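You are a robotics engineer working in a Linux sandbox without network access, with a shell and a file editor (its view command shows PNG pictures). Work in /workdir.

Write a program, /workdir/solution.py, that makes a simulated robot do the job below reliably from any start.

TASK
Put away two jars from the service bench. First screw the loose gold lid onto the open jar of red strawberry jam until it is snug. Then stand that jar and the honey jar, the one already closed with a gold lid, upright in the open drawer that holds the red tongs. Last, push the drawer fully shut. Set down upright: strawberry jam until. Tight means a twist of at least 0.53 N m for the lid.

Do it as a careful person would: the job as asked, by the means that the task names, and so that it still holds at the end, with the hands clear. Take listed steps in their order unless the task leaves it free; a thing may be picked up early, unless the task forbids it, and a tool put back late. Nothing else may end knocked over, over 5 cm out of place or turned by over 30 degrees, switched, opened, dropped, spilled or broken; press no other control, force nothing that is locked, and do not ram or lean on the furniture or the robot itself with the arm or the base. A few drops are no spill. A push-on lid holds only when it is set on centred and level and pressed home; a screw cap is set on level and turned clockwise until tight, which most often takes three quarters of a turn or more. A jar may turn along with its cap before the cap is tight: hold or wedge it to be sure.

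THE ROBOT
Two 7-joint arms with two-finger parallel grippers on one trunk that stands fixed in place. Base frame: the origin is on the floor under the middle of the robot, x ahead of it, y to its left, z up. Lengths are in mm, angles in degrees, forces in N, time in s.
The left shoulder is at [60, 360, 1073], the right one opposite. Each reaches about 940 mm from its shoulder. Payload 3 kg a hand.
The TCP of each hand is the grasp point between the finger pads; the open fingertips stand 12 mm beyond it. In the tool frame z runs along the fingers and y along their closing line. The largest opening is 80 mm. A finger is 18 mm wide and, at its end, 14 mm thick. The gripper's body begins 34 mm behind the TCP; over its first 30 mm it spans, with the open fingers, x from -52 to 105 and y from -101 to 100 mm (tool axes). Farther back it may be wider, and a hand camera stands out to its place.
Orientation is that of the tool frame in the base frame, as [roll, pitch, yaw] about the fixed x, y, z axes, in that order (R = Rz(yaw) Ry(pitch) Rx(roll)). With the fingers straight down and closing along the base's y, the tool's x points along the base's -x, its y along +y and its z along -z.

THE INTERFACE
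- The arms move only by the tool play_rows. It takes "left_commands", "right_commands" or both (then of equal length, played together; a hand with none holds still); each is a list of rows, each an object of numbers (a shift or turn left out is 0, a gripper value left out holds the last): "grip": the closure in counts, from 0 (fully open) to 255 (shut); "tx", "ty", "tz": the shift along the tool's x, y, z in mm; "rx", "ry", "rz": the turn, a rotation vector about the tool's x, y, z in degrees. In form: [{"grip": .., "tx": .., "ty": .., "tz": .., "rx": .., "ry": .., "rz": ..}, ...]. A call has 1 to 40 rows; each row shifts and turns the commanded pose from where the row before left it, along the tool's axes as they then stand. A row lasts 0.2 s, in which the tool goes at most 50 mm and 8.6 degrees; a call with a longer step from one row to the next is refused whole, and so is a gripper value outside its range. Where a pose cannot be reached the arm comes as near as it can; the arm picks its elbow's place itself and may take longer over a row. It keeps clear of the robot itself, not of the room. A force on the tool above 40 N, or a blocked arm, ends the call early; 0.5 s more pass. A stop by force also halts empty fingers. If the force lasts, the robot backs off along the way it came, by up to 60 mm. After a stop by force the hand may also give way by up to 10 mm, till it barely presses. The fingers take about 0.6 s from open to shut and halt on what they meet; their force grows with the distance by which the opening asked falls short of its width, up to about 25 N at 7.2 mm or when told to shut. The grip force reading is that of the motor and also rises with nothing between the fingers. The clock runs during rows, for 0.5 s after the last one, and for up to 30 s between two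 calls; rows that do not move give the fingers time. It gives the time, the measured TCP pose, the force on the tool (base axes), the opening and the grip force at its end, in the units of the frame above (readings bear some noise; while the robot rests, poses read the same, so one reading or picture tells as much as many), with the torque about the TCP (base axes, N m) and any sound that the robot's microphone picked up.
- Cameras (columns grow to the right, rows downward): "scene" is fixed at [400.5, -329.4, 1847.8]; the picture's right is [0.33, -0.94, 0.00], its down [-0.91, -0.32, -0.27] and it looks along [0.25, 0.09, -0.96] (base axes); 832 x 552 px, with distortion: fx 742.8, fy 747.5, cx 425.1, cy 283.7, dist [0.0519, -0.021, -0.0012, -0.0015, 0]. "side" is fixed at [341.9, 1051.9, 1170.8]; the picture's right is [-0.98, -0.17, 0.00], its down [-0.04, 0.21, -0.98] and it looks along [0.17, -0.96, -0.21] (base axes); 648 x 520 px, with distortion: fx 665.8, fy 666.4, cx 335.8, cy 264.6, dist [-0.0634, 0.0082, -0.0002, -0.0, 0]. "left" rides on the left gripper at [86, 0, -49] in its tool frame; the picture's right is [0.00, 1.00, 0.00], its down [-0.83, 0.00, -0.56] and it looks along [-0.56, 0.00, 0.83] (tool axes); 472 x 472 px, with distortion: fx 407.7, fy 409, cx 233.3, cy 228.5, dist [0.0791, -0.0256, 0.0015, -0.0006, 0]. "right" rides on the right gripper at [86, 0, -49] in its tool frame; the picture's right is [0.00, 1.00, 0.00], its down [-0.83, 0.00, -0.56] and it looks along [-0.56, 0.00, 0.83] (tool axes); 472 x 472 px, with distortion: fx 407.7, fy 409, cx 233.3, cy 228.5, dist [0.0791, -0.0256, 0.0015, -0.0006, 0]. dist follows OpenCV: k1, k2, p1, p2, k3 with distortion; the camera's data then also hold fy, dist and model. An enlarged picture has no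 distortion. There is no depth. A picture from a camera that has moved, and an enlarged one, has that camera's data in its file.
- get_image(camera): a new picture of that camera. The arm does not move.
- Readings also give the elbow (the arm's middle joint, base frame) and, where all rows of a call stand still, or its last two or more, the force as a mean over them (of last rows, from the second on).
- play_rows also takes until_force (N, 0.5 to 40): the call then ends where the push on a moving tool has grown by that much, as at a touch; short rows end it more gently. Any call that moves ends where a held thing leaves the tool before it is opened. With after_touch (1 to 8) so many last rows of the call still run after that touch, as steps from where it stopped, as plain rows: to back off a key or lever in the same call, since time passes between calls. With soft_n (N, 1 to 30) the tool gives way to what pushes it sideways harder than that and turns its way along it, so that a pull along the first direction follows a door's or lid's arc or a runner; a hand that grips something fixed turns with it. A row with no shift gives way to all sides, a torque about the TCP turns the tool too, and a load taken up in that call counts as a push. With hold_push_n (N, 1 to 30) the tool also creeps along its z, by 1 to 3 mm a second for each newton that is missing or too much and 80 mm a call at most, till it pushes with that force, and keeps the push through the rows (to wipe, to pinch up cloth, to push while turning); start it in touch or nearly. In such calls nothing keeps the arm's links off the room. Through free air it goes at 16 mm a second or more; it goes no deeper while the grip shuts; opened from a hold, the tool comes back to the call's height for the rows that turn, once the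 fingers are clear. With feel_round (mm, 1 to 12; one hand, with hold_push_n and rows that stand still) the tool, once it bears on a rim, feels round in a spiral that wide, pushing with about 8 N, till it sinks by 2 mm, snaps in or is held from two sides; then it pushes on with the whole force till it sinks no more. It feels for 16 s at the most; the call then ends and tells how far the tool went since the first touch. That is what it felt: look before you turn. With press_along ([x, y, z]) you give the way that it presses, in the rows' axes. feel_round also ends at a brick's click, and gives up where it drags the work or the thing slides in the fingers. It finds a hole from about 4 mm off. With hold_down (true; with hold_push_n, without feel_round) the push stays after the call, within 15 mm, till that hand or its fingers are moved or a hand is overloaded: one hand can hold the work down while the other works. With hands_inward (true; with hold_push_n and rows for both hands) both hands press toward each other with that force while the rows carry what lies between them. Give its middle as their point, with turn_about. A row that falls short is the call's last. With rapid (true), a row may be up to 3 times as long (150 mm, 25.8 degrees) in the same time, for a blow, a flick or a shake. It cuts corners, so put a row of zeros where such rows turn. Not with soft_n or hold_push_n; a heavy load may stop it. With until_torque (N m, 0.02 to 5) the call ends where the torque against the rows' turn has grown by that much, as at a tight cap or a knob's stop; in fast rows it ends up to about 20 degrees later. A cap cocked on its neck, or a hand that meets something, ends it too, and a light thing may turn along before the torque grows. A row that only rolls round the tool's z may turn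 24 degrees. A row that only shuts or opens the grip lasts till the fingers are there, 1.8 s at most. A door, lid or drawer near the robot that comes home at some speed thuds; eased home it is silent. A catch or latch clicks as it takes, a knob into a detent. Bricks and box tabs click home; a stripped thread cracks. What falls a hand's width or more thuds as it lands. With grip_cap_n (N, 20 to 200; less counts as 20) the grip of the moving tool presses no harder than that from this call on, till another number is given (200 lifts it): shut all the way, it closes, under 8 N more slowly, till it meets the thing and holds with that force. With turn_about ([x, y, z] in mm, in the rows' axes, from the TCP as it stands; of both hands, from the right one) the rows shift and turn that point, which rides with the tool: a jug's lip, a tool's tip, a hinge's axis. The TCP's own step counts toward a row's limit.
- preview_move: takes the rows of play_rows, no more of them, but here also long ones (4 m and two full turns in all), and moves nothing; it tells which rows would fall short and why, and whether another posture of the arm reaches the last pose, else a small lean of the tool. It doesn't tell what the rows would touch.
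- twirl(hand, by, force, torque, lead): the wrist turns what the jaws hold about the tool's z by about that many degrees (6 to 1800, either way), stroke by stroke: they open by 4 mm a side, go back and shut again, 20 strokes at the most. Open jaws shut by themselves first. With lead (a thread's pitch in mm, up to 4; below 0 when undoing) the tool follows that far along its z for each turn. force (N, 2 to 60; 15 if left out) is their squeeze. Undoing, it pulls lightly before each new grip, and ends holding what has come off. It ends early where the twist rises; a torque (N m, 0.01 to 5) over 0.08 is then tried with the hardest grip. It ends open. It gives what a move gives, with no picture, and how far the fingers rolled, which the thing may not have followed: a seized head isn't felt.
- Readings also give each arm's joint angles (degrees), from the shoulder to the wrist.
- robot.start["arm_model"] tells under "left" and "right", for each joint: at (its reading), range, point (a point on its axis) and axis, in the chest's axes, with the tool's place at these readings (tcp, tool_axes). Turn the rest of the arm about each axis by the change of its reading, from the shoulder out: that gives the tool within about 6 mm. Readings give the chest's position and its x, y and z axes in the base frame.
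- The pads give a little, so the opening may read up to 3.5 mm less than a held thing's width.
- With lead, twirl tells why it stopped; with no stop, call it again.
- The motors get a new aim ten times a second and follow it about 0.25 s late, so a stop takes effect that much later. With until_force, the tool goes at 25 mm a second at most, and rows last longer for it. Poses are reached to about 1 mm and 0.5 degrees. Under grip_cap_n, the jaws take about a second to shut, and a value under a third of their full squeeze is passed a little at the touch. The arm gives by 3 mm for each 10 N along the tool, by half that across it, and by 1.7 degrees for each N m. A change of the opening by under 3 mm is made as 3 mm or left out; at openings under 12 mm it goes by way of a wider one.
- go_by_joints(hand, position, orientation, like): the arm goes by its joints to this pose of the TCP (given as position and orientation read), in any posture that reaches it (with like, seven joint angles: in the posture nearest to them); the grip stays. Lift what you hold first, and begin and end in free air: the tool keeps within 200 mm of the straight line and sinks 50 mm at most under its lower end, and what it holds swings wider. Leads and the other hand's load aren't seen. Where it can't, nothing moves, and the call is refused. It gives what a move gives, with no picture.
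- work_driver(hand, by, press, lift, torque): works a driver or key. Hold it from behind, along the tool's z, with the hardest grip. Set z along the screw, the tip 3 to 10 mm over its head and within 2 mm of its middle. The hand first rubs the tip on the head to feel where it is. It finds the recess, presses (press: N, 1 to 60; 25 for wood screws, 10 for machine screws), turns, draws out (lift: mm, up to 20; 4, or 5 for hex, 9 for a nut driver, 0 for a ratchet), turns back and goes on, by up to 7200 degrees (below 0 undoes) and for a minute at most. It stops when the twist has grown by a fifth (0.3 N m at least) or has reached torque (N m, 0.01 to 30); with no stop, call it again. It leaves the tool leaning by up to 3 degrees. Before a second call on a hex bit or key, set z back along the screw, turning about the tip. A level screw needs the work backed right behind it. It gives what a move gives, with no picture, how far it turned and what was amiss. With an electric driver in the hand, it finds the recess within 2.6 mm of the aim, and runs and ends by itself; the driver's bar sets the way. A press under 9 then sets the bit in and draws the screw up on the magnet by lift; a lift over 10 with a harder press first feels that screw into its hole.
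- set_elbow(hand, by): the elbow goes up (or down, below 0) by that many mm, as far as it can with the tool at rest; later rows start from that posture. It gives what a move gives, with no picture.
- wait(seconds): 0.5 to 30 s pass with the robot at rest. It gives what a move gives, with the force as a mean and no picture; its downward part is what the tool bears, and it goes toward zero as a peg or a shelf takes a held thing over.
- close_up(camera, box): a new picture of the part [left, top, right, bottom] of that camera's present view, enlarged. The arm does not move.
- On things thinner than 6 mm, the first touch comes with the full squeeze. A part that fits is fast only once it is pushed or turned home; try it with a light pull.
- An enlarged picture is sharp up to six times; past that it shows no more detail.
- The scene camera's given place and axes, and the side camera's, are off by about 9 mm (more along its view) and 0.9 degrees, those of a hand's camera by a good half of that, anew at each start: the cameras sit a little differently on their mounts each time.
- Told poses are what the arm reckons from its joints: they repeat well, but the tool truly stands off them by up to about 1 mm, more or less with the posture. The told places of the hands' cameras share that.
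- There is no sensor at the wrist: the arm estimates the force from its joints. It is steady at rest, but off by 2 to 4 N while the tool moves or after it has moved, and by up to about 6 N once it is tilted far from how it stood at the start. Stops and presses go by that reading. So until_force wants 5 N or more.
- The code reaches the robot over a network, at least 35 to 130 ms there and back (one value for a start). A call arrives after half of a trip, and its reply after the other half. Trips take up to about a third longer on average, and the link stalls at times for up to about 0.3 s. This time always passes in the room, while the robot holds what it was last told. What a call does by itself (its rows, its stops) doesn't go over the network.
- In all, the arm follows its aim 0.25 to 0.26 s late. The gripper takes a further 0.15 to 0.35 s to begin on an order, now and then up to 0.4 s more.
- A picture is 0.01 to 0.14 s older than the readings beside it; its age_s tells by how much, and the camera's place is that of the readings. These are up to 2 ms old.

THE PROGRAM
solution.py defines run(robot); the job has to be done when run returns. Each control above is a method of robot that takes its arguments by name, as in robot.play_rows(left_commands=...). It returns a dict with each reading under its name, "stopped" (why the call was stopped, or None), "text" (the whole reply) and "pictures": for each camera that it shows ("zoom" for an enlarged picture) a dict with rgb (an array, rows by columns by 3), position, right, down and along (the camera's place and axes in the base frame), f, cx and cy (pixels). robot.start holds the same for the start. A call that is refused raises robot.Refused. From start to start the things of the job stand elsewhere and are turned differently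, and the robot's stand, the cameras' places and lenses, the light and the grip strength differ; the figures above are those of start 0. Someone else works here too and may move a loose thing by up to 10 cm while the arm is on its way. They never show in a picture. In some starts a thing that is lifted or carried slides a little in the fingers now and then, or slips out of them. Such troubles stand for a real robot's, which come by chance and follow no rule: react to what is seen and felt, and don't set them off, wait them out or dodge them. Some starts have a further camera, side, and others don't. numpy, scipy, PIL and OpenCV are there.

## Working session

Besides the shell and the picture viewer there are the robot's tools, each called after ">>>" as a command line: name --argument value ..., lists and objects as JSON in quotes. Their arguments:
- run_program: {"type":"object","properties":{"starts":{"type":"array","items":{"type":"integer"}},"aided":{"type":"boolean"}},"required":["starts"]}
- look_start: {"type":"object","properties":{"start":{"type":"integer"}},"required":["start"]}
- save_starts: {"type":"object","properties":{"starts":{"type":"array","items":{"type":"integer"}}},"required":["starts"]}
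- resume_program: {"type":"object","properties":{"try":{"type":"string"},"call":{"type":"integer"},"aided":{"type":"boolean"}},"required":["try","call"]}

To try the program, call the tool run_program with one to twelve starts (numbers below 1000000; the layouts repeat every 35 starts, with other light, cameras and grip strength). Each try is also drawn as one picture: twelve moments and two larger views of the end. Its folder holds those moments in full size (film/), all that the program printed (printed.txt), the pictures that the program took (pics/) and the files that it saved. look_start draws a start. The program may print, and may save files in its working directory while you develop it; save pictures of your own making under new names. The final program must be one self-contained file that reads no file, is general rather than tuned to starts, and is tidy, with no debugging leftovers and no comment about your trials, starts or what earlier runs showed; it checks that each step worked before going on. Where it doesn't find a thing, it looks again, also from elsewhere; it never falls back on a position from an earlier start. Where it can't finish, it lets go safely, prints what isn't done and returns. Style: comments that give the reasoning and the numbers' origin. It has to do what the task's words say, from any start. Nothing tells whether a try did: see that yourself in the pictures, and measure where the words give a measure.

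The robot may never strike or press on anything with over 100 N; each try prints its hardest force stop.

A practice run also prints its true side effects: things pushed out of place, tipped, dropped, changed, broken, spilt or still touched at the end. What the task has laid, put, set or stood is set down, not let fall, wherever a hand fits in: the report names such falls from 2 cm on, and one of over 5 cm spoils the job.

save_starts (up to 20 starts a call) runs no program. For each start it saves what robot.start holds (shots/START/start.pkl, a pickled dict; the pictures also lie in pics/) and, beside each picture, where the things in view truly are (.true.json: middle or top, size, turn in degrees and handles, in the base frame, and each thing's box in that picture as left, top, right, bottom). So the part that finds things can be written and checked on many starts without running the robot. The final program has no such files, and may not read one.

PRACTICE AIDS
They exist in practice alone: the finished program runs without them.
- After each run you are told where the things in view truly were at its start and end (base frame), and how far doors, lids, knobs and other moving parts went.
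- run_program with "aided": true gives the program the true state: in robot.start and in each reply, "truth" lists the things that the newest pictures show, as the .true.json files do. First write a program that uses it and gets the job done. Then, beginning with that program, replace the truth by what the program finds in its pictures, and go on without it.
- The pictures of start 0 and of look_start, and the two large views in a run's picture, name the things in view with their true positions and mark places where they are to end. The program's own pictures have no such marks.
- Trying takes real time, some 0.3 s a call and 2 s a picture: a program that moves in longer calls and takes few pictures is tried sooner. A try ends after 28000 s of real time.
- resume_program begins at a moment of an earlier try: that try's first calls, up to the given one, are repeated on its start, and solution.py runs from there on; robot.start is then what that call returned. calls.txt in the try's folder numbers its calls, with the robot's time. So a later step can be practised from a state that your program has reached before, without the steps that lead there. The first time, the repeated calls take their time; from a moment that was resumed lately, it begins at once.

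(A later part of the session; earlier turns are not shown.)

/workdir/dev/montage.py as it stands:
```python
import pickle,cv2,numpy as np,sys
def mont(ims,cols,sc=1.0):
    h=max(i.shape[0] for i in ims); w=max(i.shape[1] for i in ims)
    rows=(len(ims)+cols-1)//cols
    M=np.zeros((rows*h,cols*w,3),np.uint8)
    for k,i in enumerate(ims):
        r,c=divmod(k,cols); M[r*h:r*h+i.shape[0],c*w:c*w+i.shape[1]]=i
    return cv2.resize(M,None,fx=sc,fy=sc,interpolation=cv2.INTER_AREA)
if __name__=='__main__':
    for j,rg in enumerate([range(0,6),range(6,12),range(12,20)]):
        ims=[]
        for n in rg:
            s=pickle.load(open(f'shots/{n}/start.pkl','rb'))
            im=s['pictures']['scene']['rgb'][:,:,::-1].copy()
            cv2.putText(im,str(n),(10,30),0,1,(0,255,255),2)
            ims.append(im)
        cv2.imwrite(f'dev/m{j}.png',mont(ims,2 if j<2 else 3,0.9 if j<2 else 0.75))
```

```bash
cd /workdir; cat > dev/tab.py <<'E'
import json,pickle,glob,sys
import numpy as np
def truth(n):
    T={}
    for f in glob.glob(f'/workdir/shots/{n}/pics/*.true.json'):
        for t in json.load(open(f))['things']:
            nm=t['name']
            if nm=='lid': nm='lid' if t['centre'][2]<950 else 'hlid'
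            if nm in T and 'centre' not in t: continue
            T[nm]=t
    return T
if __name__=='__main__':
  for n in map(int,sys.argv[1:]):
    T=truth(n); s=pickle.load(open(f'shots/{n}/start.pkl','rb'))
    print(n,'L',s['left_position'],'R',s['right_position'],'cam',s['pictures']['scene']['position'],s['pictures']['scene']['f'], s['pictures']['left']['f'],list(s['pictures']))
    print('    ',{k[:10]:(v.get('centre',v) if 'drawer' not in k else (v.get('centre',v),v.get('handles'),v.get('now'),v.get('axis'))) for k,v in T.items() if k!='hlid'})
E
python3 dev/tab.py $(seq 0 19)
```

```text
0 L [593.1, 32.5, 1218.2] R [355.8, -376.2, 1213.8] cam [ 400.5 -329.4 1847.8] 742.8 407.7 ['scene', 'right', 'left', 'side']
     {'strawberry': [802.0, -372.0, 951.0], 'honey jar': [710.0, -122.0, 948.0], 'second lef': ([679.0, -223.0, 626.0], [[350.0, -223.0, 645.0]], 240.0, [-1.0, 0.0, 0.0]), 'toast rack': [915.0, -67.0, 960.0]}
1 L [534.9, 224.7, 1161.9] R [541.1, -198.5, 1192.9] cam [ -80.3    1.6 1498.4] 358.3 407.7 ['scene', 'right', 'left', 'side']
     {'strawberry': [690.0, -199.0, 951.0], 'honey jar': [712.0, 185.0, 948.0], 'second lef': ([679.0, 77.0, 626.0], [[350.0, 77.0, 645.0]], 240.0, [-1.0, 0.0, 0.0]), 'lid': [615.0, -60.0, 907.0], 'toast rack': [850.0, 170.0, 960.0]}
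2 L [496.7, 315.1, 1182.7] R [583.2, -239.6, 1185.8] cam [ 422.7 -101.5 1885.1] 742.8 407.7 ['scene', 'right', 'left', 'side']
     {'strawberry': [728.0, -232.0, 951.0], 'second lef': ([629.0, 227.0, 626.0], [[300.0, 227.0, 645.0]], 240.0, [-1.0, 0.0, 0.0]), 'honey jar': [827.0, 4.0, 948.0], 'lid': [630.0, -33.0, 907.0], 'slice of b': [897.0, -310.0, 929.0]}
3 L [595.3, 225.9, 1241.5] R [651.2, -217.0, 1147.6] cam [ -73.9   -9.5 1508.4] 388.5 407.7 ['scene', 'right', 'left', 'side']
     {'strawberry': [813.0, -149.0, 951.0], 'second lef': ([679.0, 77.0, 626.0], [[350.0, 77.0, 645.0]], 240.0, [-1.0, 0.0, 0.0]), 'honey jar': [641.0, 77.0, 948.0], 'lid': [680.0, -10.0, 907.0], 'sandwich p': [999.0, -280.0, 928.0], 'toast rack': [915.0, 220.0, 960.0], 'slice of b': [947.0, -460.0, 929.0]}
4 L [333.5, -40.2, 1151.4] R [429.9, -463.9, 1189.8] cam [ 700.3  509.3 2020.9] 742.8 407.7 ['scene', 'right', 'left', 'side']
     {'strawberry': [755.0, -687.0, 951.0], 'honey jar': [977.0, -492.0, 948.0], 'second lef': ([747.0, -567.0, 626.0], [[514.0, -334.0, 645.0]], 240.0, [-0.71, 0.71, 0.0]), 'lid': [695.0, -620.0, 907.0]}
5 L [566.7, 217.5, 1138.1] R [522.1, -249.6, 1185.2] cam [ 440.4 -229.3 1809.3] 742.8 407.7 ['scene', 'right', 'left', 'side']
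     {'strawberry': [863.0, -101.0, 951.0], 'honey jar': [685.0, 205.0, 948.0], 'second lef': ([679.0, 77.0, 626.0], [[350.0, 77.0, 645.0]], 240.0, [-1.0, 0.0, 0.0]), 'lid': [640.0, -60.0, 907.0], 'toast rack': [875.0, 170.0, 960.0]}
6 L [531.4, 190.4, 1181.3] R [547.7, -229.1, 1216.4] cam [-397.  1519.7 2022.8] 742.8 407.7 ['scene', 'right', 'left', 'side']
     {'strawberry': [941.0, -164.0, 951.0], 'honey jar': [694.0, 121.0, 948.0], 'second lef': ([729.0, -73.0, 626.0], [[400.0, -73.0, 645.0]], 240.0, [-1.0, 0.0, 0.0]), 'lid': [730.0, -123.0, 907.0]}
7 L [618.6, 255.7, 1204.6] R [537.7, -258.5, 1216.4] cam [   5.5  722.8 1113.7] 633.2 407.7 ['scene', 'right', 'left', 'side']
     {'strawberry': [735.0, -204.0, 951.0], 'second lef': ([579.0, 77.0, 626.0], [[250.0, 77.0, 645.0]], 240.0, [-1.0, 0.0, 0.0]), 'honey jar': [541.0, 31.0, 948.0], 'toast rack': [758.0, 170.0, 960.0], 'lid': [523.0, -60.0, 907.0], 'toaster ca': [925.0, 200.0, 938.0], 'toaster br': [922.0, 140.0, 938.0]}
8 L [602.5, 229.0, 1176.3] R [539.2, -190.0, 1229.8] cam [  37.6  659.2 1079.5] 617.9 407.7 ['scene', 'right', 'left', 'side']
     {'strawberry': [751.0, -354.0, 951.0], 'second lef': ([679.0, 77.0, 626.0], [[350.0, 77.0, 645.0]], 240.0, [-1.0, 0.0, 0.0]), 'honey jar': [668.0, 297.0, 948.0], 'lid': [735.0, -60.0, 907.0], 'toast rack': [970.0, 170.0, 960.0]}
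9 L [558.7, 311.9, 1240.5] R [601.0, -163.4, 1179.6] cam [  102.4 -1083.5  1201.2] 742.8 407.7 ['scene', 'right', 'left', 'side']
     {'strawberry': [669.0, -233.0, 951.0], 'honey jar': [849.0, 100.0, 948.0], 'second lef': ([679.0, 277.0, 626.0], [[350.0, 277.0, 645.0]], 240.0, [-1.0, 0.0, 0.0]), 'lid': [680.0, -3.0, 907.0], 'slice of b': [947.0, -260.0, 929.0]}
10 L [555.5, 250.5, 1194.6] R [560.1, -202.3, 1166.2] cam [ 478.3 -332.8 2217.5] 742.8 407.7 ['scene', 'right', 'left', 'side']
     {'strawberry': [632.0, -292.0, 951.0], 'second lef': ([679.0, 177.0, 626.0], [[350.0, 177.0, 645.0]], 240.0, [-1.0, 0.0, 0.0]), 'honey jar': [678.0, 220.0, 948.0], 'lid': [680.0, -78.0, 907.0]}
11 L [648.7, 184.5, 1213.9] R [573.9, -299.3, 1168.0] cam [ 477.7 -423.2 2172.3] 742.8 407.7 ['scene', 'right', 'left', 'side']
     {'strawberry': [779.0, -289.0, 951.0], 'second lef': ([679.0, 77.0, 626.0], [[350.0, 77.0, 645.0]], 240.0, [-1.0, 0.0, 0.0]), 'honey jar': [852.0, 137.0, 948.0], 'lid': [680.0, 44.0, 907.0], 'toast rack': [915.0, 274.0, 960.0]}
12 L [543.3, 128.6, 1135.0] R [454.1, -286.6, 1213.8] cam [ 336.9  828.2 1090.2] 507.3 407.7 ['scene', 'right', 'left', 'side']
     {'strawberry': [821.0, -488.0, 951.0], 'honey jar': [637.0, 145.0, 948.0], 'second lef': ([679.0, 77.0, 626.0], [[350.0, 77.0, 645.0]], 240.0, [-1.0, 0.0, 0.0]), 'lid': [680.0, -227.0, 907.0], 'toast rack': [915.0, 3.0, 960.0]}
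13 L [557.3, 380.7, 1168.8] R [570.3, -97.5, 1214.1] cam [  33.   719.5 1400.8] 593.5 407.7 ['scene', 'right', 'left', 'side']
     {'strawberry': [818.0, 102.0, 951.0], 'honey jar': [746.0, 285.0, 948.0], 'second lef': ([629.0, 127.0, 626.0], [[300.0, 127.0, 645.0]], 240.0, [-1.0, 0.0, 0.0]), 'lid': [630.0, 94.0, 907.0], 'toast rack': [865.0, 324.0, 960.0]}
14 L [553.0, 315.8, 1199.1] R [622.8, -249.6, 1187.5] cam [1009.2 -607.2 1733.5] 505.9 407.7 ['scene', 'right', 'left', 'side']
     {'strawberry': [907.0, -345.0, 951.0], 'honey jar': [791.0, 324.0, 948.0], 'second lef': ([779.0, 177.0, 626.0], [[450.0, 177.0, 645.0]], 240.0, [-1.0, 0.0, 0.0]), 'lid': [780.0, -100.0, 907.0]}
15 L [522.9, 156.8, 1150.5] R [615.2, -274.4, 1238.1] cam [   80.5 -1122.7  1134.6] 742.8 407.7 ['scene', 'right', 'left', 'side']
     {'strawberry': [866.0, -228.0, 951.0], 'second lef': ([679.0, 77.0, 626.0], [[350.0, 77.0, 645.0]], 240.0, [-1.0, 0.0, 0.0]), 'honey jar': [687.0, 131.0, 948.0], 'lid': [680.0, -234.0, 907.0]}
16 L [640.8, 162.1, 1183.9] R [487.4, -301.8, 1146.7] cam [ 421.3  700.6 1439.6] 552.1 407.7 ['scene', 'right', 'left', 'side']
     {'strawberry': [709.0, -167.0, 951.0], 'second lef': ([679.0, -23.0, 626.0], [[350.0, -23.0, 645.0]], 240.0, [-1.0, 0.0, 0.0]), 'honey jar': [628.0, 123.0, 948.0], 'lid': [680.0, -264.0, 907.0], 'toast rack': [915.0, -34.0, 960.0]}
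17 L [628.3, 222.5, 1178.7] R [480.8, -247.6, 1157.6] cam [ 559.4 -159.2 1857.2] 742.8 407.7 ['scene', 'right', 'left', 'side']
     {'strawberry': [879.0, -199.0, 951.0], 'second lef': ([729.0, 27.0, 626.0], [[400.0, 27.0, 645.0]], 240.0, [-1.0, 0.0, 0.0]), 'honey jar': [716.0, 200.0, 948.0], 'lid': [730.0, -12.0, 907.0], 'toast rack': [965.0, 218.0, 960.0]}
18 L [585.1, 178.5, 1218.4] R [593.3, -277.0, 1167.9] cam [ -75.6   16.1 1507.2] 324.6 407.7 ['scene', 'right', 'left', 'side']
     {'strawberry': [722.0, -334.0, 951.0], 'honey jar': [810.0, 9.0, 948.0], 'second lef': ([679.0, 77.0, 626.0], [[350.0, 77.0, 645.0]], 240.0, [-1.0, 0.0, 0.0]), 'lid': [680.0, -100.0, 907.0], 'toast rack': [915.0, 130.0, 960.0]}
19 L [476.6, 89.9, 1223.1] R [492.0, -251.0, 1237.0] cam [ 507.9 -890.7 1937.7] 742.8 407.7 ['scene', 'right', 'left', 'side']
     {'strawberry': [906.0, -231.0, 951.0], 'second lef': ([729.0, -73.0, 626.0], [[400.0, -73.0, 645.0]], 240.0, [-1.0, 0.0, 0.0]), 'honey jar': [761.0, 65.0, 948.0], 'lid': [730.0, -111.0, 907.0]}
```

>>> save_starts --starts '[20,21,22,23,24,25,26,27,28,29,30,31,32,33,34,35,39]'

```text
shots/20: start.pkl, pics/000_scene.true.json, pics/000_right.true.json, pics/000_left.true.json, pics/000_side.true.json
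shots/21: start.pkl, pics/000_scene.true.json, pics/000_right.true.json, pics/000_left.true.json, pics/000_side.true.json
shots/22: start.pkl, pics/000_scene.true.json, pics/000_right.true.json, pics/000_left.true.json, pics/000_side.true.json
shots/23: start.pkl, pics/000_scene.true.json, pics/000_right.true.json, pics/000_left.true.json, pics/000_side.true.json
shots/24: start.pkl, pics/000_scene.true.json, pics/000_right.true.json, pics/000_left.true.json, pics/000_side.true.json
shots/25: start.pkl, pics/000_scene.true.json, pics/000_right.true.json, pics/000_left.true.json, pics/000_side.true.json
shots/26: start.pkl, pics/000_scene.true.json, pics/000_right.true.json, pics/000_left.true.json
shots/27: start.pkl, pics/000_scene.true.json, pics/000_right.true.json, pics/000_left.true.json, pics/000_side.true.json
shots/28: start.pkl, pics/000_scene.true.json, pics/000_right.true.json, pics/000_left.true.json, pics/000_side.true.json
shots/29: start.pkl, pics/000_scene.true.json, pics/000_right.true.json, pics/000_left.true.json, pics/000_side.true.json
shots/30: start.pkl, pics/000_scene.true.json, pics/000_right.true.json, pics/000_left.true.json, pics/000_side.true.json
shots/31: start.pkl, pics/000_scene.true.json, pics/000_right.true.json, pics/000_left.true.json, pics/000_side.true.json
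shots/32: start.pkl, pics/000_scene.true.json, pics/000_right.true.json, pics/000_left.true.json, pics/000_side.true.json
shots/33: start.pkl, pics/000_scene.true.json, pics/000_right.true.json, pics/000_left.true.json, pics/000_side.true.json
shots/34: start.pkl, pics/000_scene.true.json, pics/000_right.true.json, pics/000_left.true.json, pics/000_side.true.json
shots/35: start.pkl, pics/000_scene.true.json, pics/000_right.true.json, pics/000_left.true.json, pics/000_side.true.json
shots/39: start.pkl, pics/000_scene.true.json, pics/000_right.true.json, pics/000_left.true.json, pics/000_side.true.json
```

```bash
cd /workdir; python3 dev/tab.py $(seq 20 35) 39; python3 - <<'E'
import sys; sys.path.insert(0,'dev')
from montage import *
ims=[]
for n in list(range(20,36)):
    s=pickle.load(open(f'shots/{n}/start.pkl','rb'))
    im=s['pictures']['scene']['rgb'][:,:,::-1].copy()
    cv2.putText(im,str(n),(10,30),0,1,(0,255,255),2)
    ims.append(im)
cv2.imwrite('dev/m3.png',mont(ims,4,0.55))
E
```

```text
20 L [650.1, 225.6, 1236.8] R [558.0, -374.3, 1144.4] cam [ 266.2  906.8 1655.5] 724.5 407.7 ['scene', 'right', 'left', 'side']
     {'strawberry': [804.0, -170.0, 951.0], 'second lef': ([679.0, -23.0, 626.0], [[350.0, -23.0, 645.0]], 240.0, [-1.0, 0.0, 0.0]), 'honey jar': [755.0, 154.0, 948.0], 'lid': [680.0, -247.0, 907.0]}
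21 L [591.8, 102.2, 1214.4] R [446.3, -332.4, 1178.1] cam [   69.1 -1388.3  2022.5] 742.8 407.7 ['scene', 'right', 'left', 'side']
     {'strawberry': [695.0, -499.0, 951.0], 'second lef': ([679.0, 77.0, 626.0], [[350.0, 77.0, 645.0]], 240.0, [-1.0, 0.0, 0.0]), 'honey jar': [758.0, -128.0, 948.0], 'lid': [680.0, -224.0, 907.0], 'toast rack': [915.0, 6.0, 960.0]}
22 L [484.6, -26.8, 1140.6] R [395.7, -386.7, 1175.0] cam [ 489.8 -502.8 1824.5] 742.8 407.7 ['scene', 'right', 'left', 'side']
     {'strawberry': [935.0, -559.0, 951.0], 'honey jar': [911.0, -310.0, 948.0], 'second lef': ([829.0, -173.0, 626.0], [[500.0, -173.0, 645.0]], 240.0, [-1.0, 0.0, 0.0])}
23 L [630.2, 268.7, 1144.4] R [575.1, -230.9, 1176.4] cam [ 495.2 -298.4 2175.3] 742.8 407.7 ['scene', 'right', 'left', 'side']
     {'strawberry': [897.0, -216.0, 951.0], 'second lef': ([679.0, 77.0, 626.0], [[350.0, 77.0, 645.0]], 240.0, [-1.0, 0.0, 0.0]), 'honey jar': [621.0, 247.0, 948.0], 'lid': [680.0, -107.0, 907.0], 'toast rack': [915.0, 123.0, 960.0]}
24 L [518.4, 334.8, 1209.5] R [600.2, -227.7, 1152.1] cam [ -81.7    6.8 1496.9] 338.3 407.7 ['scene', 'right', 'left', 'side']
     {'strawberry': [893.0, 36.0, 951.0], 'honey jar': [800.0, 156.0, 948.0], 'second lef': ([679.0, 77.0, 626.0], [[350.0, 77.0, 645.0]], 240.0, [-1.0, 0.0, 0.0]), 'lid': [680.0, 67.0, 907.0]}
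25 L [585.7, 156.0, 1173.4] R [471.0, -315.9, 1209.0] cam [ 146.4 -575.8 1390.9] 574.7 407.7 ['scene', 'right', 'left', 'side']
     {'strawberry': [985.0, -280.0, 951.0], 'honey jar': [800.0, 11.0, 948.0], 'second lef': ([779.0, -23.0, 626.0], [[450.0, -23.0, 645.0]], 240.0, [-1.0, 0.0, 0.0]), 'lid': [780.0, -98.0, 907.0]}
26 L [528.1, 141.9, 1160.7] R [539.5, -282.8, 1143.2] cam [-506.2 1543.7 1717. ] 742.8 407.7 ['scene', 'right', 'left']
     {'strawberry': [883.0, -132.0, 951.0], 'second lef': ([779.0, -23.0, 626.0], [[450.0, -23.0, 645.0]], 240.0, [-1.0, 0.0, 0.0]), 'honey jar': [749.0, 130.0, 948.0], 'lid': [735.0, -160.0, 907.0]}
27 L [570.6, 145.2, 1187.1] R [470.1, -235.0, 1201.2] cam [ 526.5  -68.4 1883.6] 742.8 407.7 ['scene', 'right', 'left', 'side']
     {'strawberry': [737.0, -128.0, 951.0], 'second lef': ([679.0, -23.0, 626.0], [[350.0, -23.0, 645.0]], 240.0, [-1.0, 0.0, 0.0]), 'honey jar': [642.0, 115.0, 948.0], 'lid': [680.0, -232.0, 907.0]}
28 L [630.9, 300.8, 1150.9] R [554.9, -219.0, 1189.8] cam [ 467.5 -238.6 1815.7] 742.8 407.7 ['scene', 'right', 'left', 'side']
     {'strawberry': [786.0, -102.0, 951.0], 'second lef': ([679.0, 77.0, 626.0], [[350.0, 77.0, 645.0]], 240.0, [-1.0, 0.0, 0.0]), 'honey jar': [766.0, 299.0, 948.0], 'toast rack': [915.0, 270.0, 960.0], 'lid': [680.0, 40.0, 907.0]}
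29 L [580.6, 195.0, 1207.2] R [459.8, -238.0, 1235.0] cam [ 503.4  -98.9 1853.8] 742.8 407.7 ['scene', 'right', 'left', 'side']
     {'strawberry': [840.0, -171.0, 951.0], 'second lef': ([679.0, 77.0, 626.0], [[350.0, 77.0, 645.0]], 240.0, [-1.0, 0.0, 0.0]), 'honey jar': [704.0, 158.0, 948.0], 'lid': [680.0, -101.0, 907.0], 'toast rack': [915.0, 129.0, 960.0]}
30 L [493.1, 413.9, 1144.7] R [540.4, -47.2, 1152.4] cam [ 874.1 -260.8 1732.4] 673.8 407.7 ['scene', 'right', 'left', 'side']
     {'strawberry': [816.0, 10.0, 951.0], 'honey jar': [519.0, 526.0, 948.0], 'second lef': ([567.0, 322.0, 626.0], [[334.0, 90.0, 645.0]], 240.0, [-0.71, -0.71, 0.0]), 'toast rack': [643.0, 581.0, 960.0], 'lid': [639.0, 252.0, 907.0], 'toaster ca': [725.0, 654.0, 938.0], 'toaster br': [765.0, 609.0, 938.0]}
31 L [511.3, 245.4, 1164.0] R [351.9, -661.6, 1169.3] cam [ -189.1 -1139.5  2205.8] 742.8 407.7 ['scene', 'right', 'left', 'side']
     {'strawberry': [921.0, -239.0, 951.0], 'honey jar': [819.0, 213.0, 948.0], 'second lef': ([729.0, 27.0, 626.0], [[400.0, 27.0, 645.0]], 240.0, [-1.0, 0.0, 0.0])}
32 L [627.8, 196.6, 1134.7] R [561.1, -267.9, 1193.2] cam [ 474.6  -66.8 1839.1] 742.8 407.7 ['scene', 'right', 'left', 'side']
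     {'strawberry': [711.0, -241.0, 951.0], 'second lef': ([729.0, 27.0, 626.0], [[400.0, 27.0, 645.0]], 240.0, [-1.0, 0.0, 0.0]), 'honey jar': [700.0, 65.0, 948.0], 'lid': [730.0, -66.0, 907.0], 'toast rack': [965.0, 164.0, 960.0]}
33 L [579.6, 212.8, 1141.7] R [650.5, -224.0, 1141.8] cam [ 173.9  541.2 1460.4] 651.3 407.7 ['scene', 'right', 'left', 'side']
     {'strawberry': [824.0, -284.0, 951.0], 'second lef': ([729.0, 77.0, 626.0], [[400.0, 77.0, 645.0]], 240.0, [-1.0, 0.0, 0.0]), 'honey jar': [743.0, 299.0, 948.0], 'lid': [730.0, 43.0, 907.0], 'toast rack': [965.0, 273.0, 960.0]}
34 L [528.0, 190.6, 1196.0] R [501.4, -255.4, 1231.0] cam [ 310.6 1055.4 2210.4] 742.8 407.7 ['scene', 'right', 'left', 'side']
     {'strawberry': [877.0, -194.0, 951.0], 'second lef': ([779.0, 77.0, 626.0], [[450.0, 77.0, 645.0]], 240.0, [-1.0, 0.0, 0.0]), 'honey jar': [812.0, 282.0, 948.0], 'lid': [780.0, -134.0, 907.0]}
35 L [524.3, -13.0, 1217.9] R [517.7, -448.9, 1140.9] cam [ 432.7  637.1 1878.1] 742.8 407.7 ['scene', 'right', 'left', 'side']
     {'strawberry': [802.0, -372.0, 951.0], 'honey jar': [710.0, -122.0, 948.0], 'second lef': ([679.0, -223.0, 626.0], [[350.0, -223.0, 645.0]], 240.0, [-1.0, 0.0, 0.0]), 'lid': [680.0, -297.0, 907.0]}
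39 L [545.4, -9.6, 1244.2] R [192.5, -758.6, 1172.7] cam [ 561.3  822.5 2128.8] 742.8 407.7 ['scene', 'right', 'left', 'side']
     {'strawberry': [755.0, -687.0, 951.0], 'second lef': ([747.0, -567.0, 626.0], [[514.0, -334.0, 645.0]], 240.0, [-0.71, 0.71, 0.0]), 'honey jar': [977.0, -492.0, 948.0]}
```

View /workdir/dev/m3.png

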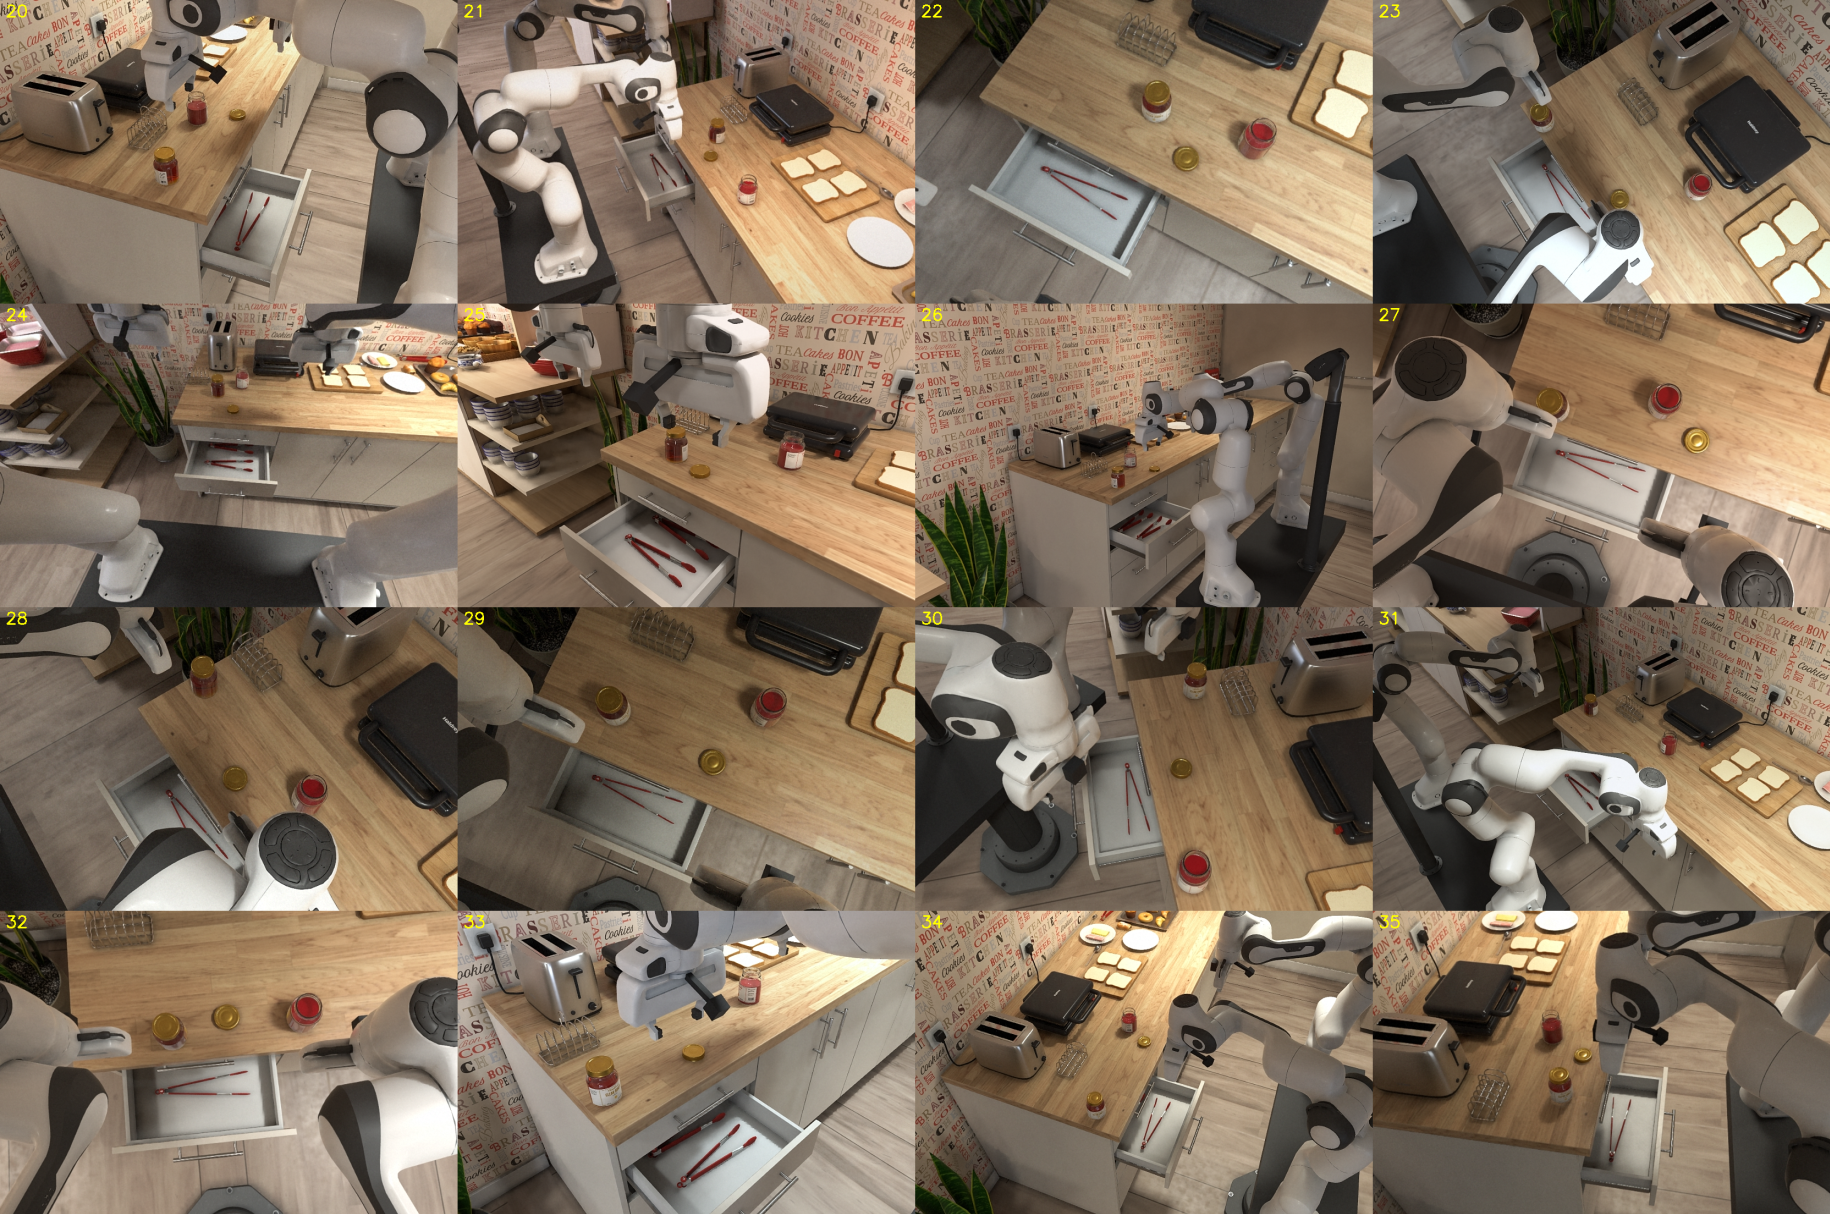

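```bash
cd /workdir; cat > dev/geo.py <<'E'
import numpy as np,cv2,pickle
from scipy.spatial.transform import Rotation as Rot
def load(n): return pickle.load(open(f'/workdir/shots/{n}/start.pkl','rb'))
def K(p): return np.array([[p['f'],0,p['cx']],[0,p.get('fy',p['f']),p['cy']],[0,0,1.]])
def D(p): return np.array(p.get('dist',[0,0,0,0,0]),float)
def Rc(p): 
    R=np.array([p['right'],p['down'],p['along']],float); u,s,v=np.linalg.svd(R); return u@v
def proj(p,X):
    X=np.asarray(X,float); c=(X.reshape(-1,3)-p['position'])@Rc(p).T
    x=c[:,0]/c[:,2]; y=c[:,1]/c[:,2]; k1,k2,p1,p2,k3=D(p); r=x*x+y*y
    g=1+k1*r+k2*r*r+k3*r**3
    u=x*g+2*p1*x*y+p2*(r+2*x*x); v=y*g+p1*(r+2*y*y)+2*p2*x*y
    return np.stack([u*p['f']+p['cx'],v*p.get('fy',p['f'])+p['cy']],-1).reshape(X.shape[:-1]+(2,))
def ray(p,uv):
    n=cv2.undistortPoints(np.asarray(uv,float).reshape(-1,1,2),K(p),D(p)).reshape(-1,2)
    d=np.c_[n,np.ones(len(n))]@Rc(p); return d/np.linalg.norm(d,axis=1)[:,None]
def onz(p,uv,z):
    d=ray(p,uv); return p['position']+d*((z-p['position'][2])/d[:,2])[:,None]
E
python3 - <<'E'
import sys; sys.path.insert(0,'/workdir/dev')
from geo import *
from montage import mont
ims=[]
for n in [0,25,33,16,13,12,2,7]:
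    s=load(n)
    for cam in ['scene','side']:
        p=s['pictures'][cam]
        for h in ['left','right']:
            P=np.array(s[h+'_position'])
            d=np.linalg.norm(P-p['position'])
            if d>900: continue
            uv=proj(p,P+[0,0,70]); w=int(170*p['f']/d)
            u,v=map(int,uv)
            if u-w<-20 or v-w*0.5<0 or u+w>p['rgb'].shape[1]+20 or v+w>p['rgb'].shape[0]: continue
            M=np.array([[240/w,0,240-u*240/w],[0,240/w,240-v*240/w]])
            im=cv2.warpAffine(p['rgb'][:,:,::-1],M,(480,480),flags=cv2.INTER_CUBIC)
            cv2.putText(im,f'{n} {cam} {h}',(5,20),0,.6,(0,255,255),2); ims.append(im)
print(len(ims))
cv2.imwrite('/workdir/dev/a.png',mont(ims[:9],3))
for n in [0,1,4,30]:
    s=load(n); print(s['left_joint angles'],s['right_joint angles'],s['left_orientation'],s['right_orientation'])
E
```

```text
6
[27.2, 12.7, 5.1, 80.3, -1.1, 87.1, 32.3] [4.1, -47.8, -4.7, 138.8, -3.5, 88.9, 1.0] [180.0, 0.0, -180.0] [-180.0, 0.0, 180.0]
[7.7, -12.2, 7.5, 118.7, 1.7, 73.5, 14.5] [12.6, -10.0, 5.4, 111.9, 1.0, 78.1, 17.8] [-180.0, 0.0, 180.0] [-180.0, 0.0, 180.0]
[47.1, -13.7, 7.8, 121.7, 1.9, 71.9, 54.1] [-11.3, -31.9, -3.4, 132.3, -1.9, 79.6, -14.0] [-180.0, 0.0, -180.0] [-179.9, 0.0, -179.9]
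[-4.7, -22.0, -2.1, 130.7, -0.8, 71.3, -6.4] [28.2, 2.0, 4.9, 104.0, -0.2, 74.0, 33.2] [180.0, 0.0, 180.0] [-179.9, 0.0, -180.0]
```

View /workdir/dev/a.png

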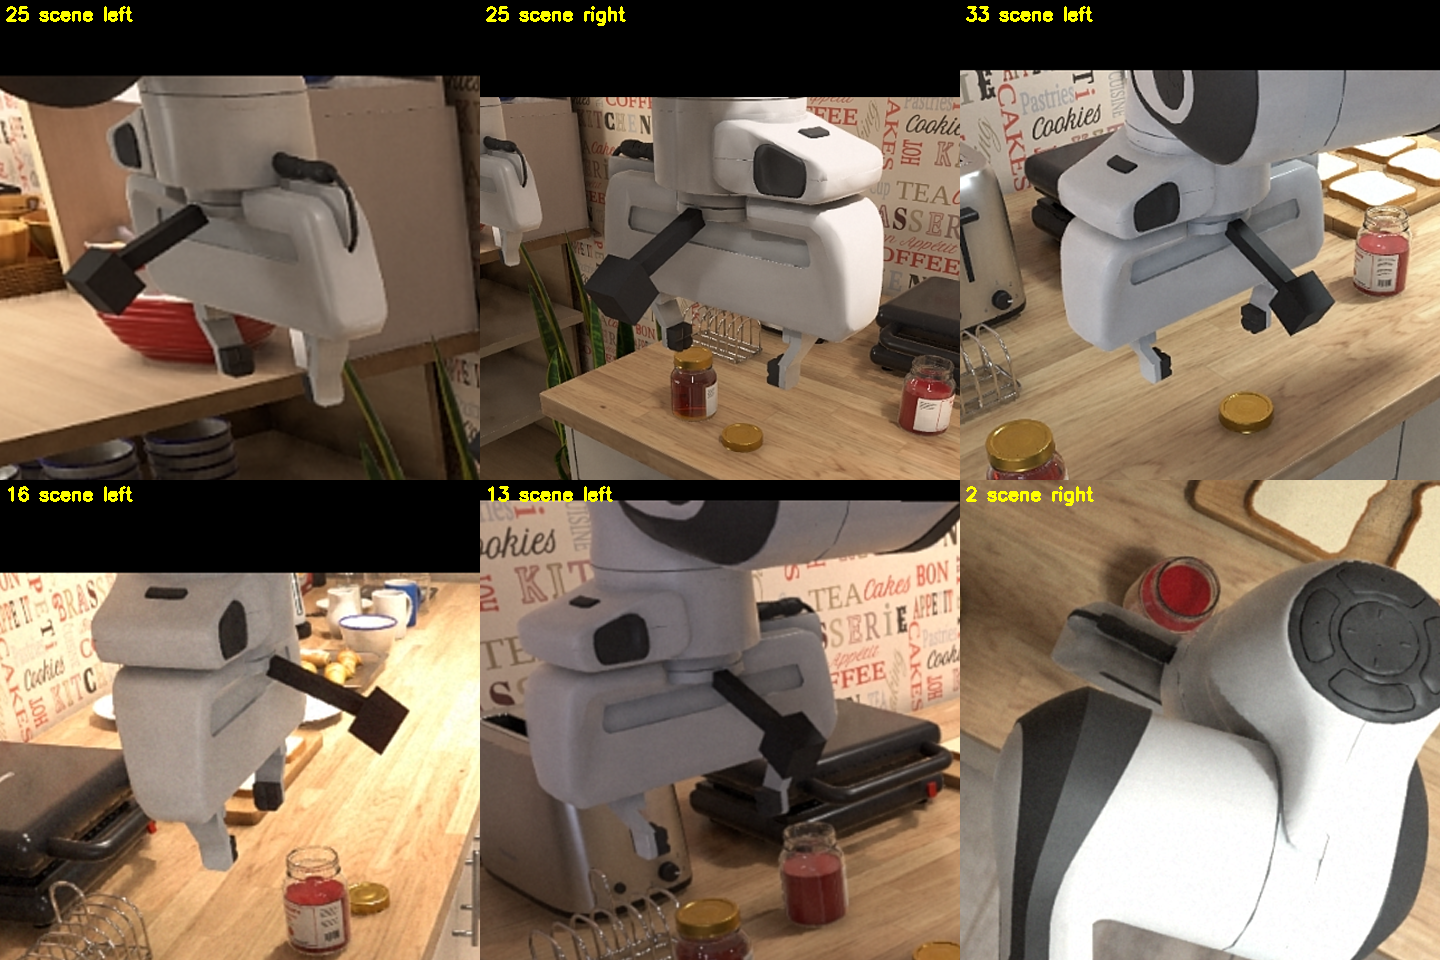

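```bash
cd /workdir; cat > dev/xlib.py <<'E'
import numpy as np, pickle, cv2
from scipy.spatial.transform import Rotation as Rot
def down(yaw=0,tilt=0,roll=0):
    return (Rot.from_euler('z',yaw,degrees=True)*Rot.from_euler('y',180-tilt,degrees=True)*Rot.from_euler('z',roll,degrees=True)).as_matrix()
class B:
    def __init__(s,robot): s.r=robot; s.s=robot.start; s.shots=[]; s.truth=robot.start.get('truth')
    def call(s,name,**k):
        o=getattr(s.r,name)(**k)
        if 'left_position' in o: s.s=o
        return o
    def pose(s,h): return np.array(s.s[h+'_position']),Rot.from_euler('xyz',s.s[h+'_orientation'],degrees=True).as_matrix()
    def rows(s,h,P,R=None,step=40,rs=8):
        p,r=s.pose(h); R=r if R is None else R; P=np.array(P,float)
        w=Rot.from_matrix(r.T@R).as_rotvec(degrees=True)
        n=int(max(1,np.ceil(np.linalg.norm(P-p)/step),np.ceil(np.linalg.norm(w)/rs)))
        out=[]
        for i in range(n):
            ri=r@Rot.from_rotvec(w*i/n,degrees=True).as_matrix(); t=ri.T@(P-p)/n
            out.append(dict(tx=t[0],ty=t[1],tz=t[2],rx=w[0]/n,ry=w[1]/n,rz=w[2]/n))
        return [{k:float(v) for k,v in x.items()} for x in out]
    def play(s,h,rows,**k):
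        for i in range(0,len(rows),40):
            o=s.call('play_rows',**{h+'_commands':rows[i:i+40]},**k)
            if o['stopped']: print('STOP',o['stopped']); break
        return o
    def move(s,h,P,R=None,step=40,**k):
        o=s.play(h,s.rows(h,P,R,step),**k); s.show(h,'move '+str(np.round(P,1))); return o
    def grip(s,h,g,**k):
        o=s.play(h,[{'grip':g}],**k); s.show(h,f'grip {g}'); return o
    def show(s,h,t=''):
        o=s.s; print(t,'| t',o['time_s'],o[h+'_position'],o[h+'_orientation'],'F',o[h+'_wrist_force'],'T',o[h+'_wrist_torque'],'open',o[h+'_opening'],o[h+'_grip_force'],'q',o[h+'_joint angles'])
    def pic(s,c,tag=''):
        o=s.call('get_image',camera=c); p=o['pictures'][c]; s.shots.append(dict(tag=tag,cam=c,pic=p,state={k:v for k,v in o.items() if k!='pictures'}))
        pickle.dump(s.shots,open('shots.pkl','wb')); s.truth=o.get('truth'); return p
def find(tr,name,low=False):
    for t in tr['things'] if isinstance(tr,dict) else tr:
        if t['name'].startswith(name) and 'centre' in t and (not low or t['centre'][2]<950): return np.array(t['centre'])
E
cat dev/xlib.py > solution.py; cat >> solution.py <<'E'
def run(robot):
    b=B(robot); print(robot.start['truth'])
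    jam=np.array([690.,-199,951]); lid=np.array([615.,-60,907])
    b.move('left',[450,420,1200])
    o=b.move('right',[500,0,1150]); print(o['text']); print(o.keys())
    b.pic('right','d0')
    b.move('right',[480,77,1000]); b.pic('right','d1')
    b.move('right',[450,77,1000],down(0,-25)); b.pic('right','d2')
    b.move('right',[480,77,1000],down(90,0)); b.pic('right','d3')
    b.move('right',[480,77,900],down(90,0)); b.pic('right','d4')
    b.move('right',[480,77,900],down(0,0)); b.pic('right','d5')
    b.move('right',[480,77,1100],down(0,0))
    b.move('right',[615,-60,1100],down(0,0)); b.pic('right','l0')
    b.move('right',[615,-60,960],down(0,0)); b.pic('right','l1')
    b.move('right',[615,-60,925],down(0,0)); b.pic('right','l2')
    o=b.move('right',[615,-60,905],until_force=6); print(o['text'])
    z=b.pose('right')[0][2]
    b.move('right',[615,-60,z+3])
    o=b.grip('right',255); print(o['text']); b.pic('right','l3')
    b.move('right',[615,-60,1060]); b.pic('right','l4')
    b.move('right',[690,-199,1060]); b.pic('right','j0')
    b.move('right',[690,-199,1025]); b.pic('right','j1'); b.pic('side','j1')
    o=b.move('right',[690,-199,990],until_force=6); print(o['text']); b.pic('right','j2')
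    for i in range(3):
        o=b.play('right',[{'rz':10}]*9,hold_push_n=8,until_torque=0.7); b.show('right','turn'); b.pic('right','t'); print(b.truth)
        if o['stopped']: break
        b.grip('right',0); b.play('right',[{'rz':-22.5}]*4); b.grip('right',255)
    o=b.call('twirl',hand='right',by=360,force=40,torque=0.7,lead=3); print(o['text'])
    b.pic('right','t'); print(b.truth)
    b.pic('side','end')
E
```

```text
(no output)
```

>>> run_program --starts '[1]' --aided true

```text
start 1: the program ran to its end; ended at 83 s after 51 calls; force stops 0; side effects: none; picture: runs/003_start1/film.png
truly, at the start (base frame, mm): strawberry jam jar middle [690.0, -199.0, 951.0], turned -80.0 degrees; honey jar middle [712.0, 185.0, 948.0], turned -131.0 degrees; second left service bench drawer middle [679.0, 77.0, 626.0], slid to 240.0 (shut 0.0, open 655.0); lid middle [712.0, 185.0, 992.0], turned -131.0 degrees; lid middle [615.0, -60.0, 907.0], turned -90.0 degrees; toast rack middle [850.0, 170.0, 960.0], turned -90.0 degrees
truly, at the end (base frame, mm): strawberry jam jar middle [691.0, -199.0, 951.0], turned -106.0 degrees; honey jar middle [712.0, 185.0, 948.0], turned -131.0 degrees; second left service bench drawer middle [679.0, 77.0, 626.0], slid to 240.0 (shut 0.0, open 655.0); lid middle [691.0, -199.0, 1000.0], turned 0.0 degrees; slice of bread middle [947.0, -460.0, 929.0]; lid middle [712.0, 185.0, 992.0], turned -131.0 degrees; toast rack middle [850.0, 170.0, 960.0], turned -90.0 degrees; sandwich press lid middle [1113.0, -170.0, 993.0], turned to -0.0 degrees (shut 0.0, open 100.0); top left service bench drawer middle [919.0, 77.0, 768.0], slid to 0.0 (shut 0.0, open 655.0); sandwich press middle [1136.0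, -170.0, 934.0], turned -90.0 degrees
truly, parts that move: second left service bench drawer slides from 0 (shut) to 655 (open) mm: 240 at the start, 240 to 240 on the way, 240 at the end; top left service bench drawer slides from 0 (shut) to 655 (open) mm: 0 at the start, 0 to 0 on the way, 0 at the end; sandwich press switch turns from -7 (shut) to 7 (open) degrees: -7 at the start, -7 to -7 on the way, -7 at the end; sandwich press lid turns from 0 (shut) to 100 (open) degrees: -0 at the start, -0 to -0 on the way, -0 at the end
_joint angles: [-0.4, -30.1, -6.6, 129.3, -3.3, 80.7, -5.6]
left_elbow: [-28.0, 369.0, 1387.0]
right_position: [689.4, -198.9, 997.1]
right_orientation: [-179.9, -0.4, 179.7]
right_wrist_force: [1.0, 1.5, 0.7]
right_mean force: [0.92, 1.35, 0.62]
right_wrist_torque: [-0.3, 0.08, 0.0]
right_opening: 75.8
right_grip_force: 0.0
right_joint angles: [11.1, 21.7, 3.7, 100.1, -1.6, 58.7, 15.6]
right_elbow: [249.2, -317.9, 1336.1]
chest position: [0.0, 0.0, 1072.9]
chest axes: [[1.0, 0.0, 0.0], [0.0, 1.0, 0.0], [0.0, 0.0, 1.0]]
head pan, tilt: [1.1, 51.3]
fingers rolled: 360.0
strokes: 4
[{'name': 'strawberry jam jar', 'centre': [691.0, -199.0, 951.0], 'size': [72.0, 72.0, 103.0], 'yaw': -106.0, 'tilt': 0, 'foot_top_z': [900.0, 1003.0]}, {'name': 'honey jar', 'centre': [712.0, 185.0, 948.0], 'size': [70.0, 70.0, 96.0], 'yaw': -131.0, 'tilt': 0, 'foot_top_z': [900.0, 996.0]}, {'name': 'second left service bench drawer', 'centre': [679.0, 77.0, 626.0], 'handles': [[350.0, 77.0, 645.0]], 'moves': 'slides', 'axis': [-1.0, 0.0, 0.0], 'now': 240.0, 'shut_open': [0.0, 655.0]}, {'name': 'lid', 'centre': [691.0, -199.0, 1000.0], 'size': [61.0, 61.0, 14.0], 'yaw': 0.0, 'tilt': 0, 'foot_top_z': [993.0, 1007.0]}, {'name': 'sandwich press switch', 'centre': [999.0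, -280.0, 928.0], 'handles': [[997.0, -280.0, 921.0]], 'moves': 'turns', 'axis': [0.0, -1.0, 0.0], 'pivot': [1000.0, -280.0, 928.0], 'now': -7.0, 'shut_open': [-7.0, 7.0]}, {'name': 'slice of bread', 'centre': [947.0, -460.0, 929.0], 'corners': [[999.0, -417.0, 929.0], [897.0, -413.0, 933.0], [893.0, -502.0, 932.0], [989.0, -514.0, 932.0]], 'top_z': 935.0}, {'name': 'lid', 'centre': [712.0, 185.0, 992.0], 'size': [60.0, 59.0, 14.0], 'yaw': -131.0, 'tilt': 0, 'foot_top_z': [985.0, 999.0]}, {'name': 'toast rack', 'centre': [850.0, 170.0, 960.0], 'size': [150.0, 76.0, 120.0], 'yaw': -90.0, 'tilt': 0, 'foot_top_z': [900.0, 1020.0], 'handles': [[850.0, 170.0, 1018.0]]}, {'name': 'sandwich press lid', 'centre': [1113.0, -170.0, 993.0], 'handles': [[952.0, -170.0, 985.0]], 'moves': 'turns', 'axis': [0.0, 1.0, 0.0], 'pivot': [1253.0, -170.0, 971.0], 'now': -0.0, 'shut_open': [0.0, 100.0]}, {'name': 'top left service bench drawer', 'centre': [919.0, 77.0, 768.0], 'handles': [[590.0, 77.0, 787.0]], 'moves': 'slides', 'axis': [-1.0, 0.0, 0.0], 'now': 0.0, 'shut_open': [0.0, 655.0]}, {'name': 'sandwich press', 'centre': [1136.0, -170.0, 934.0], 'size': [300.0, 263.0, 67.0], 'yaw': -90.0, 'tilt': 0, 'foot_top_z': [900.0, 967.0]}]
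```

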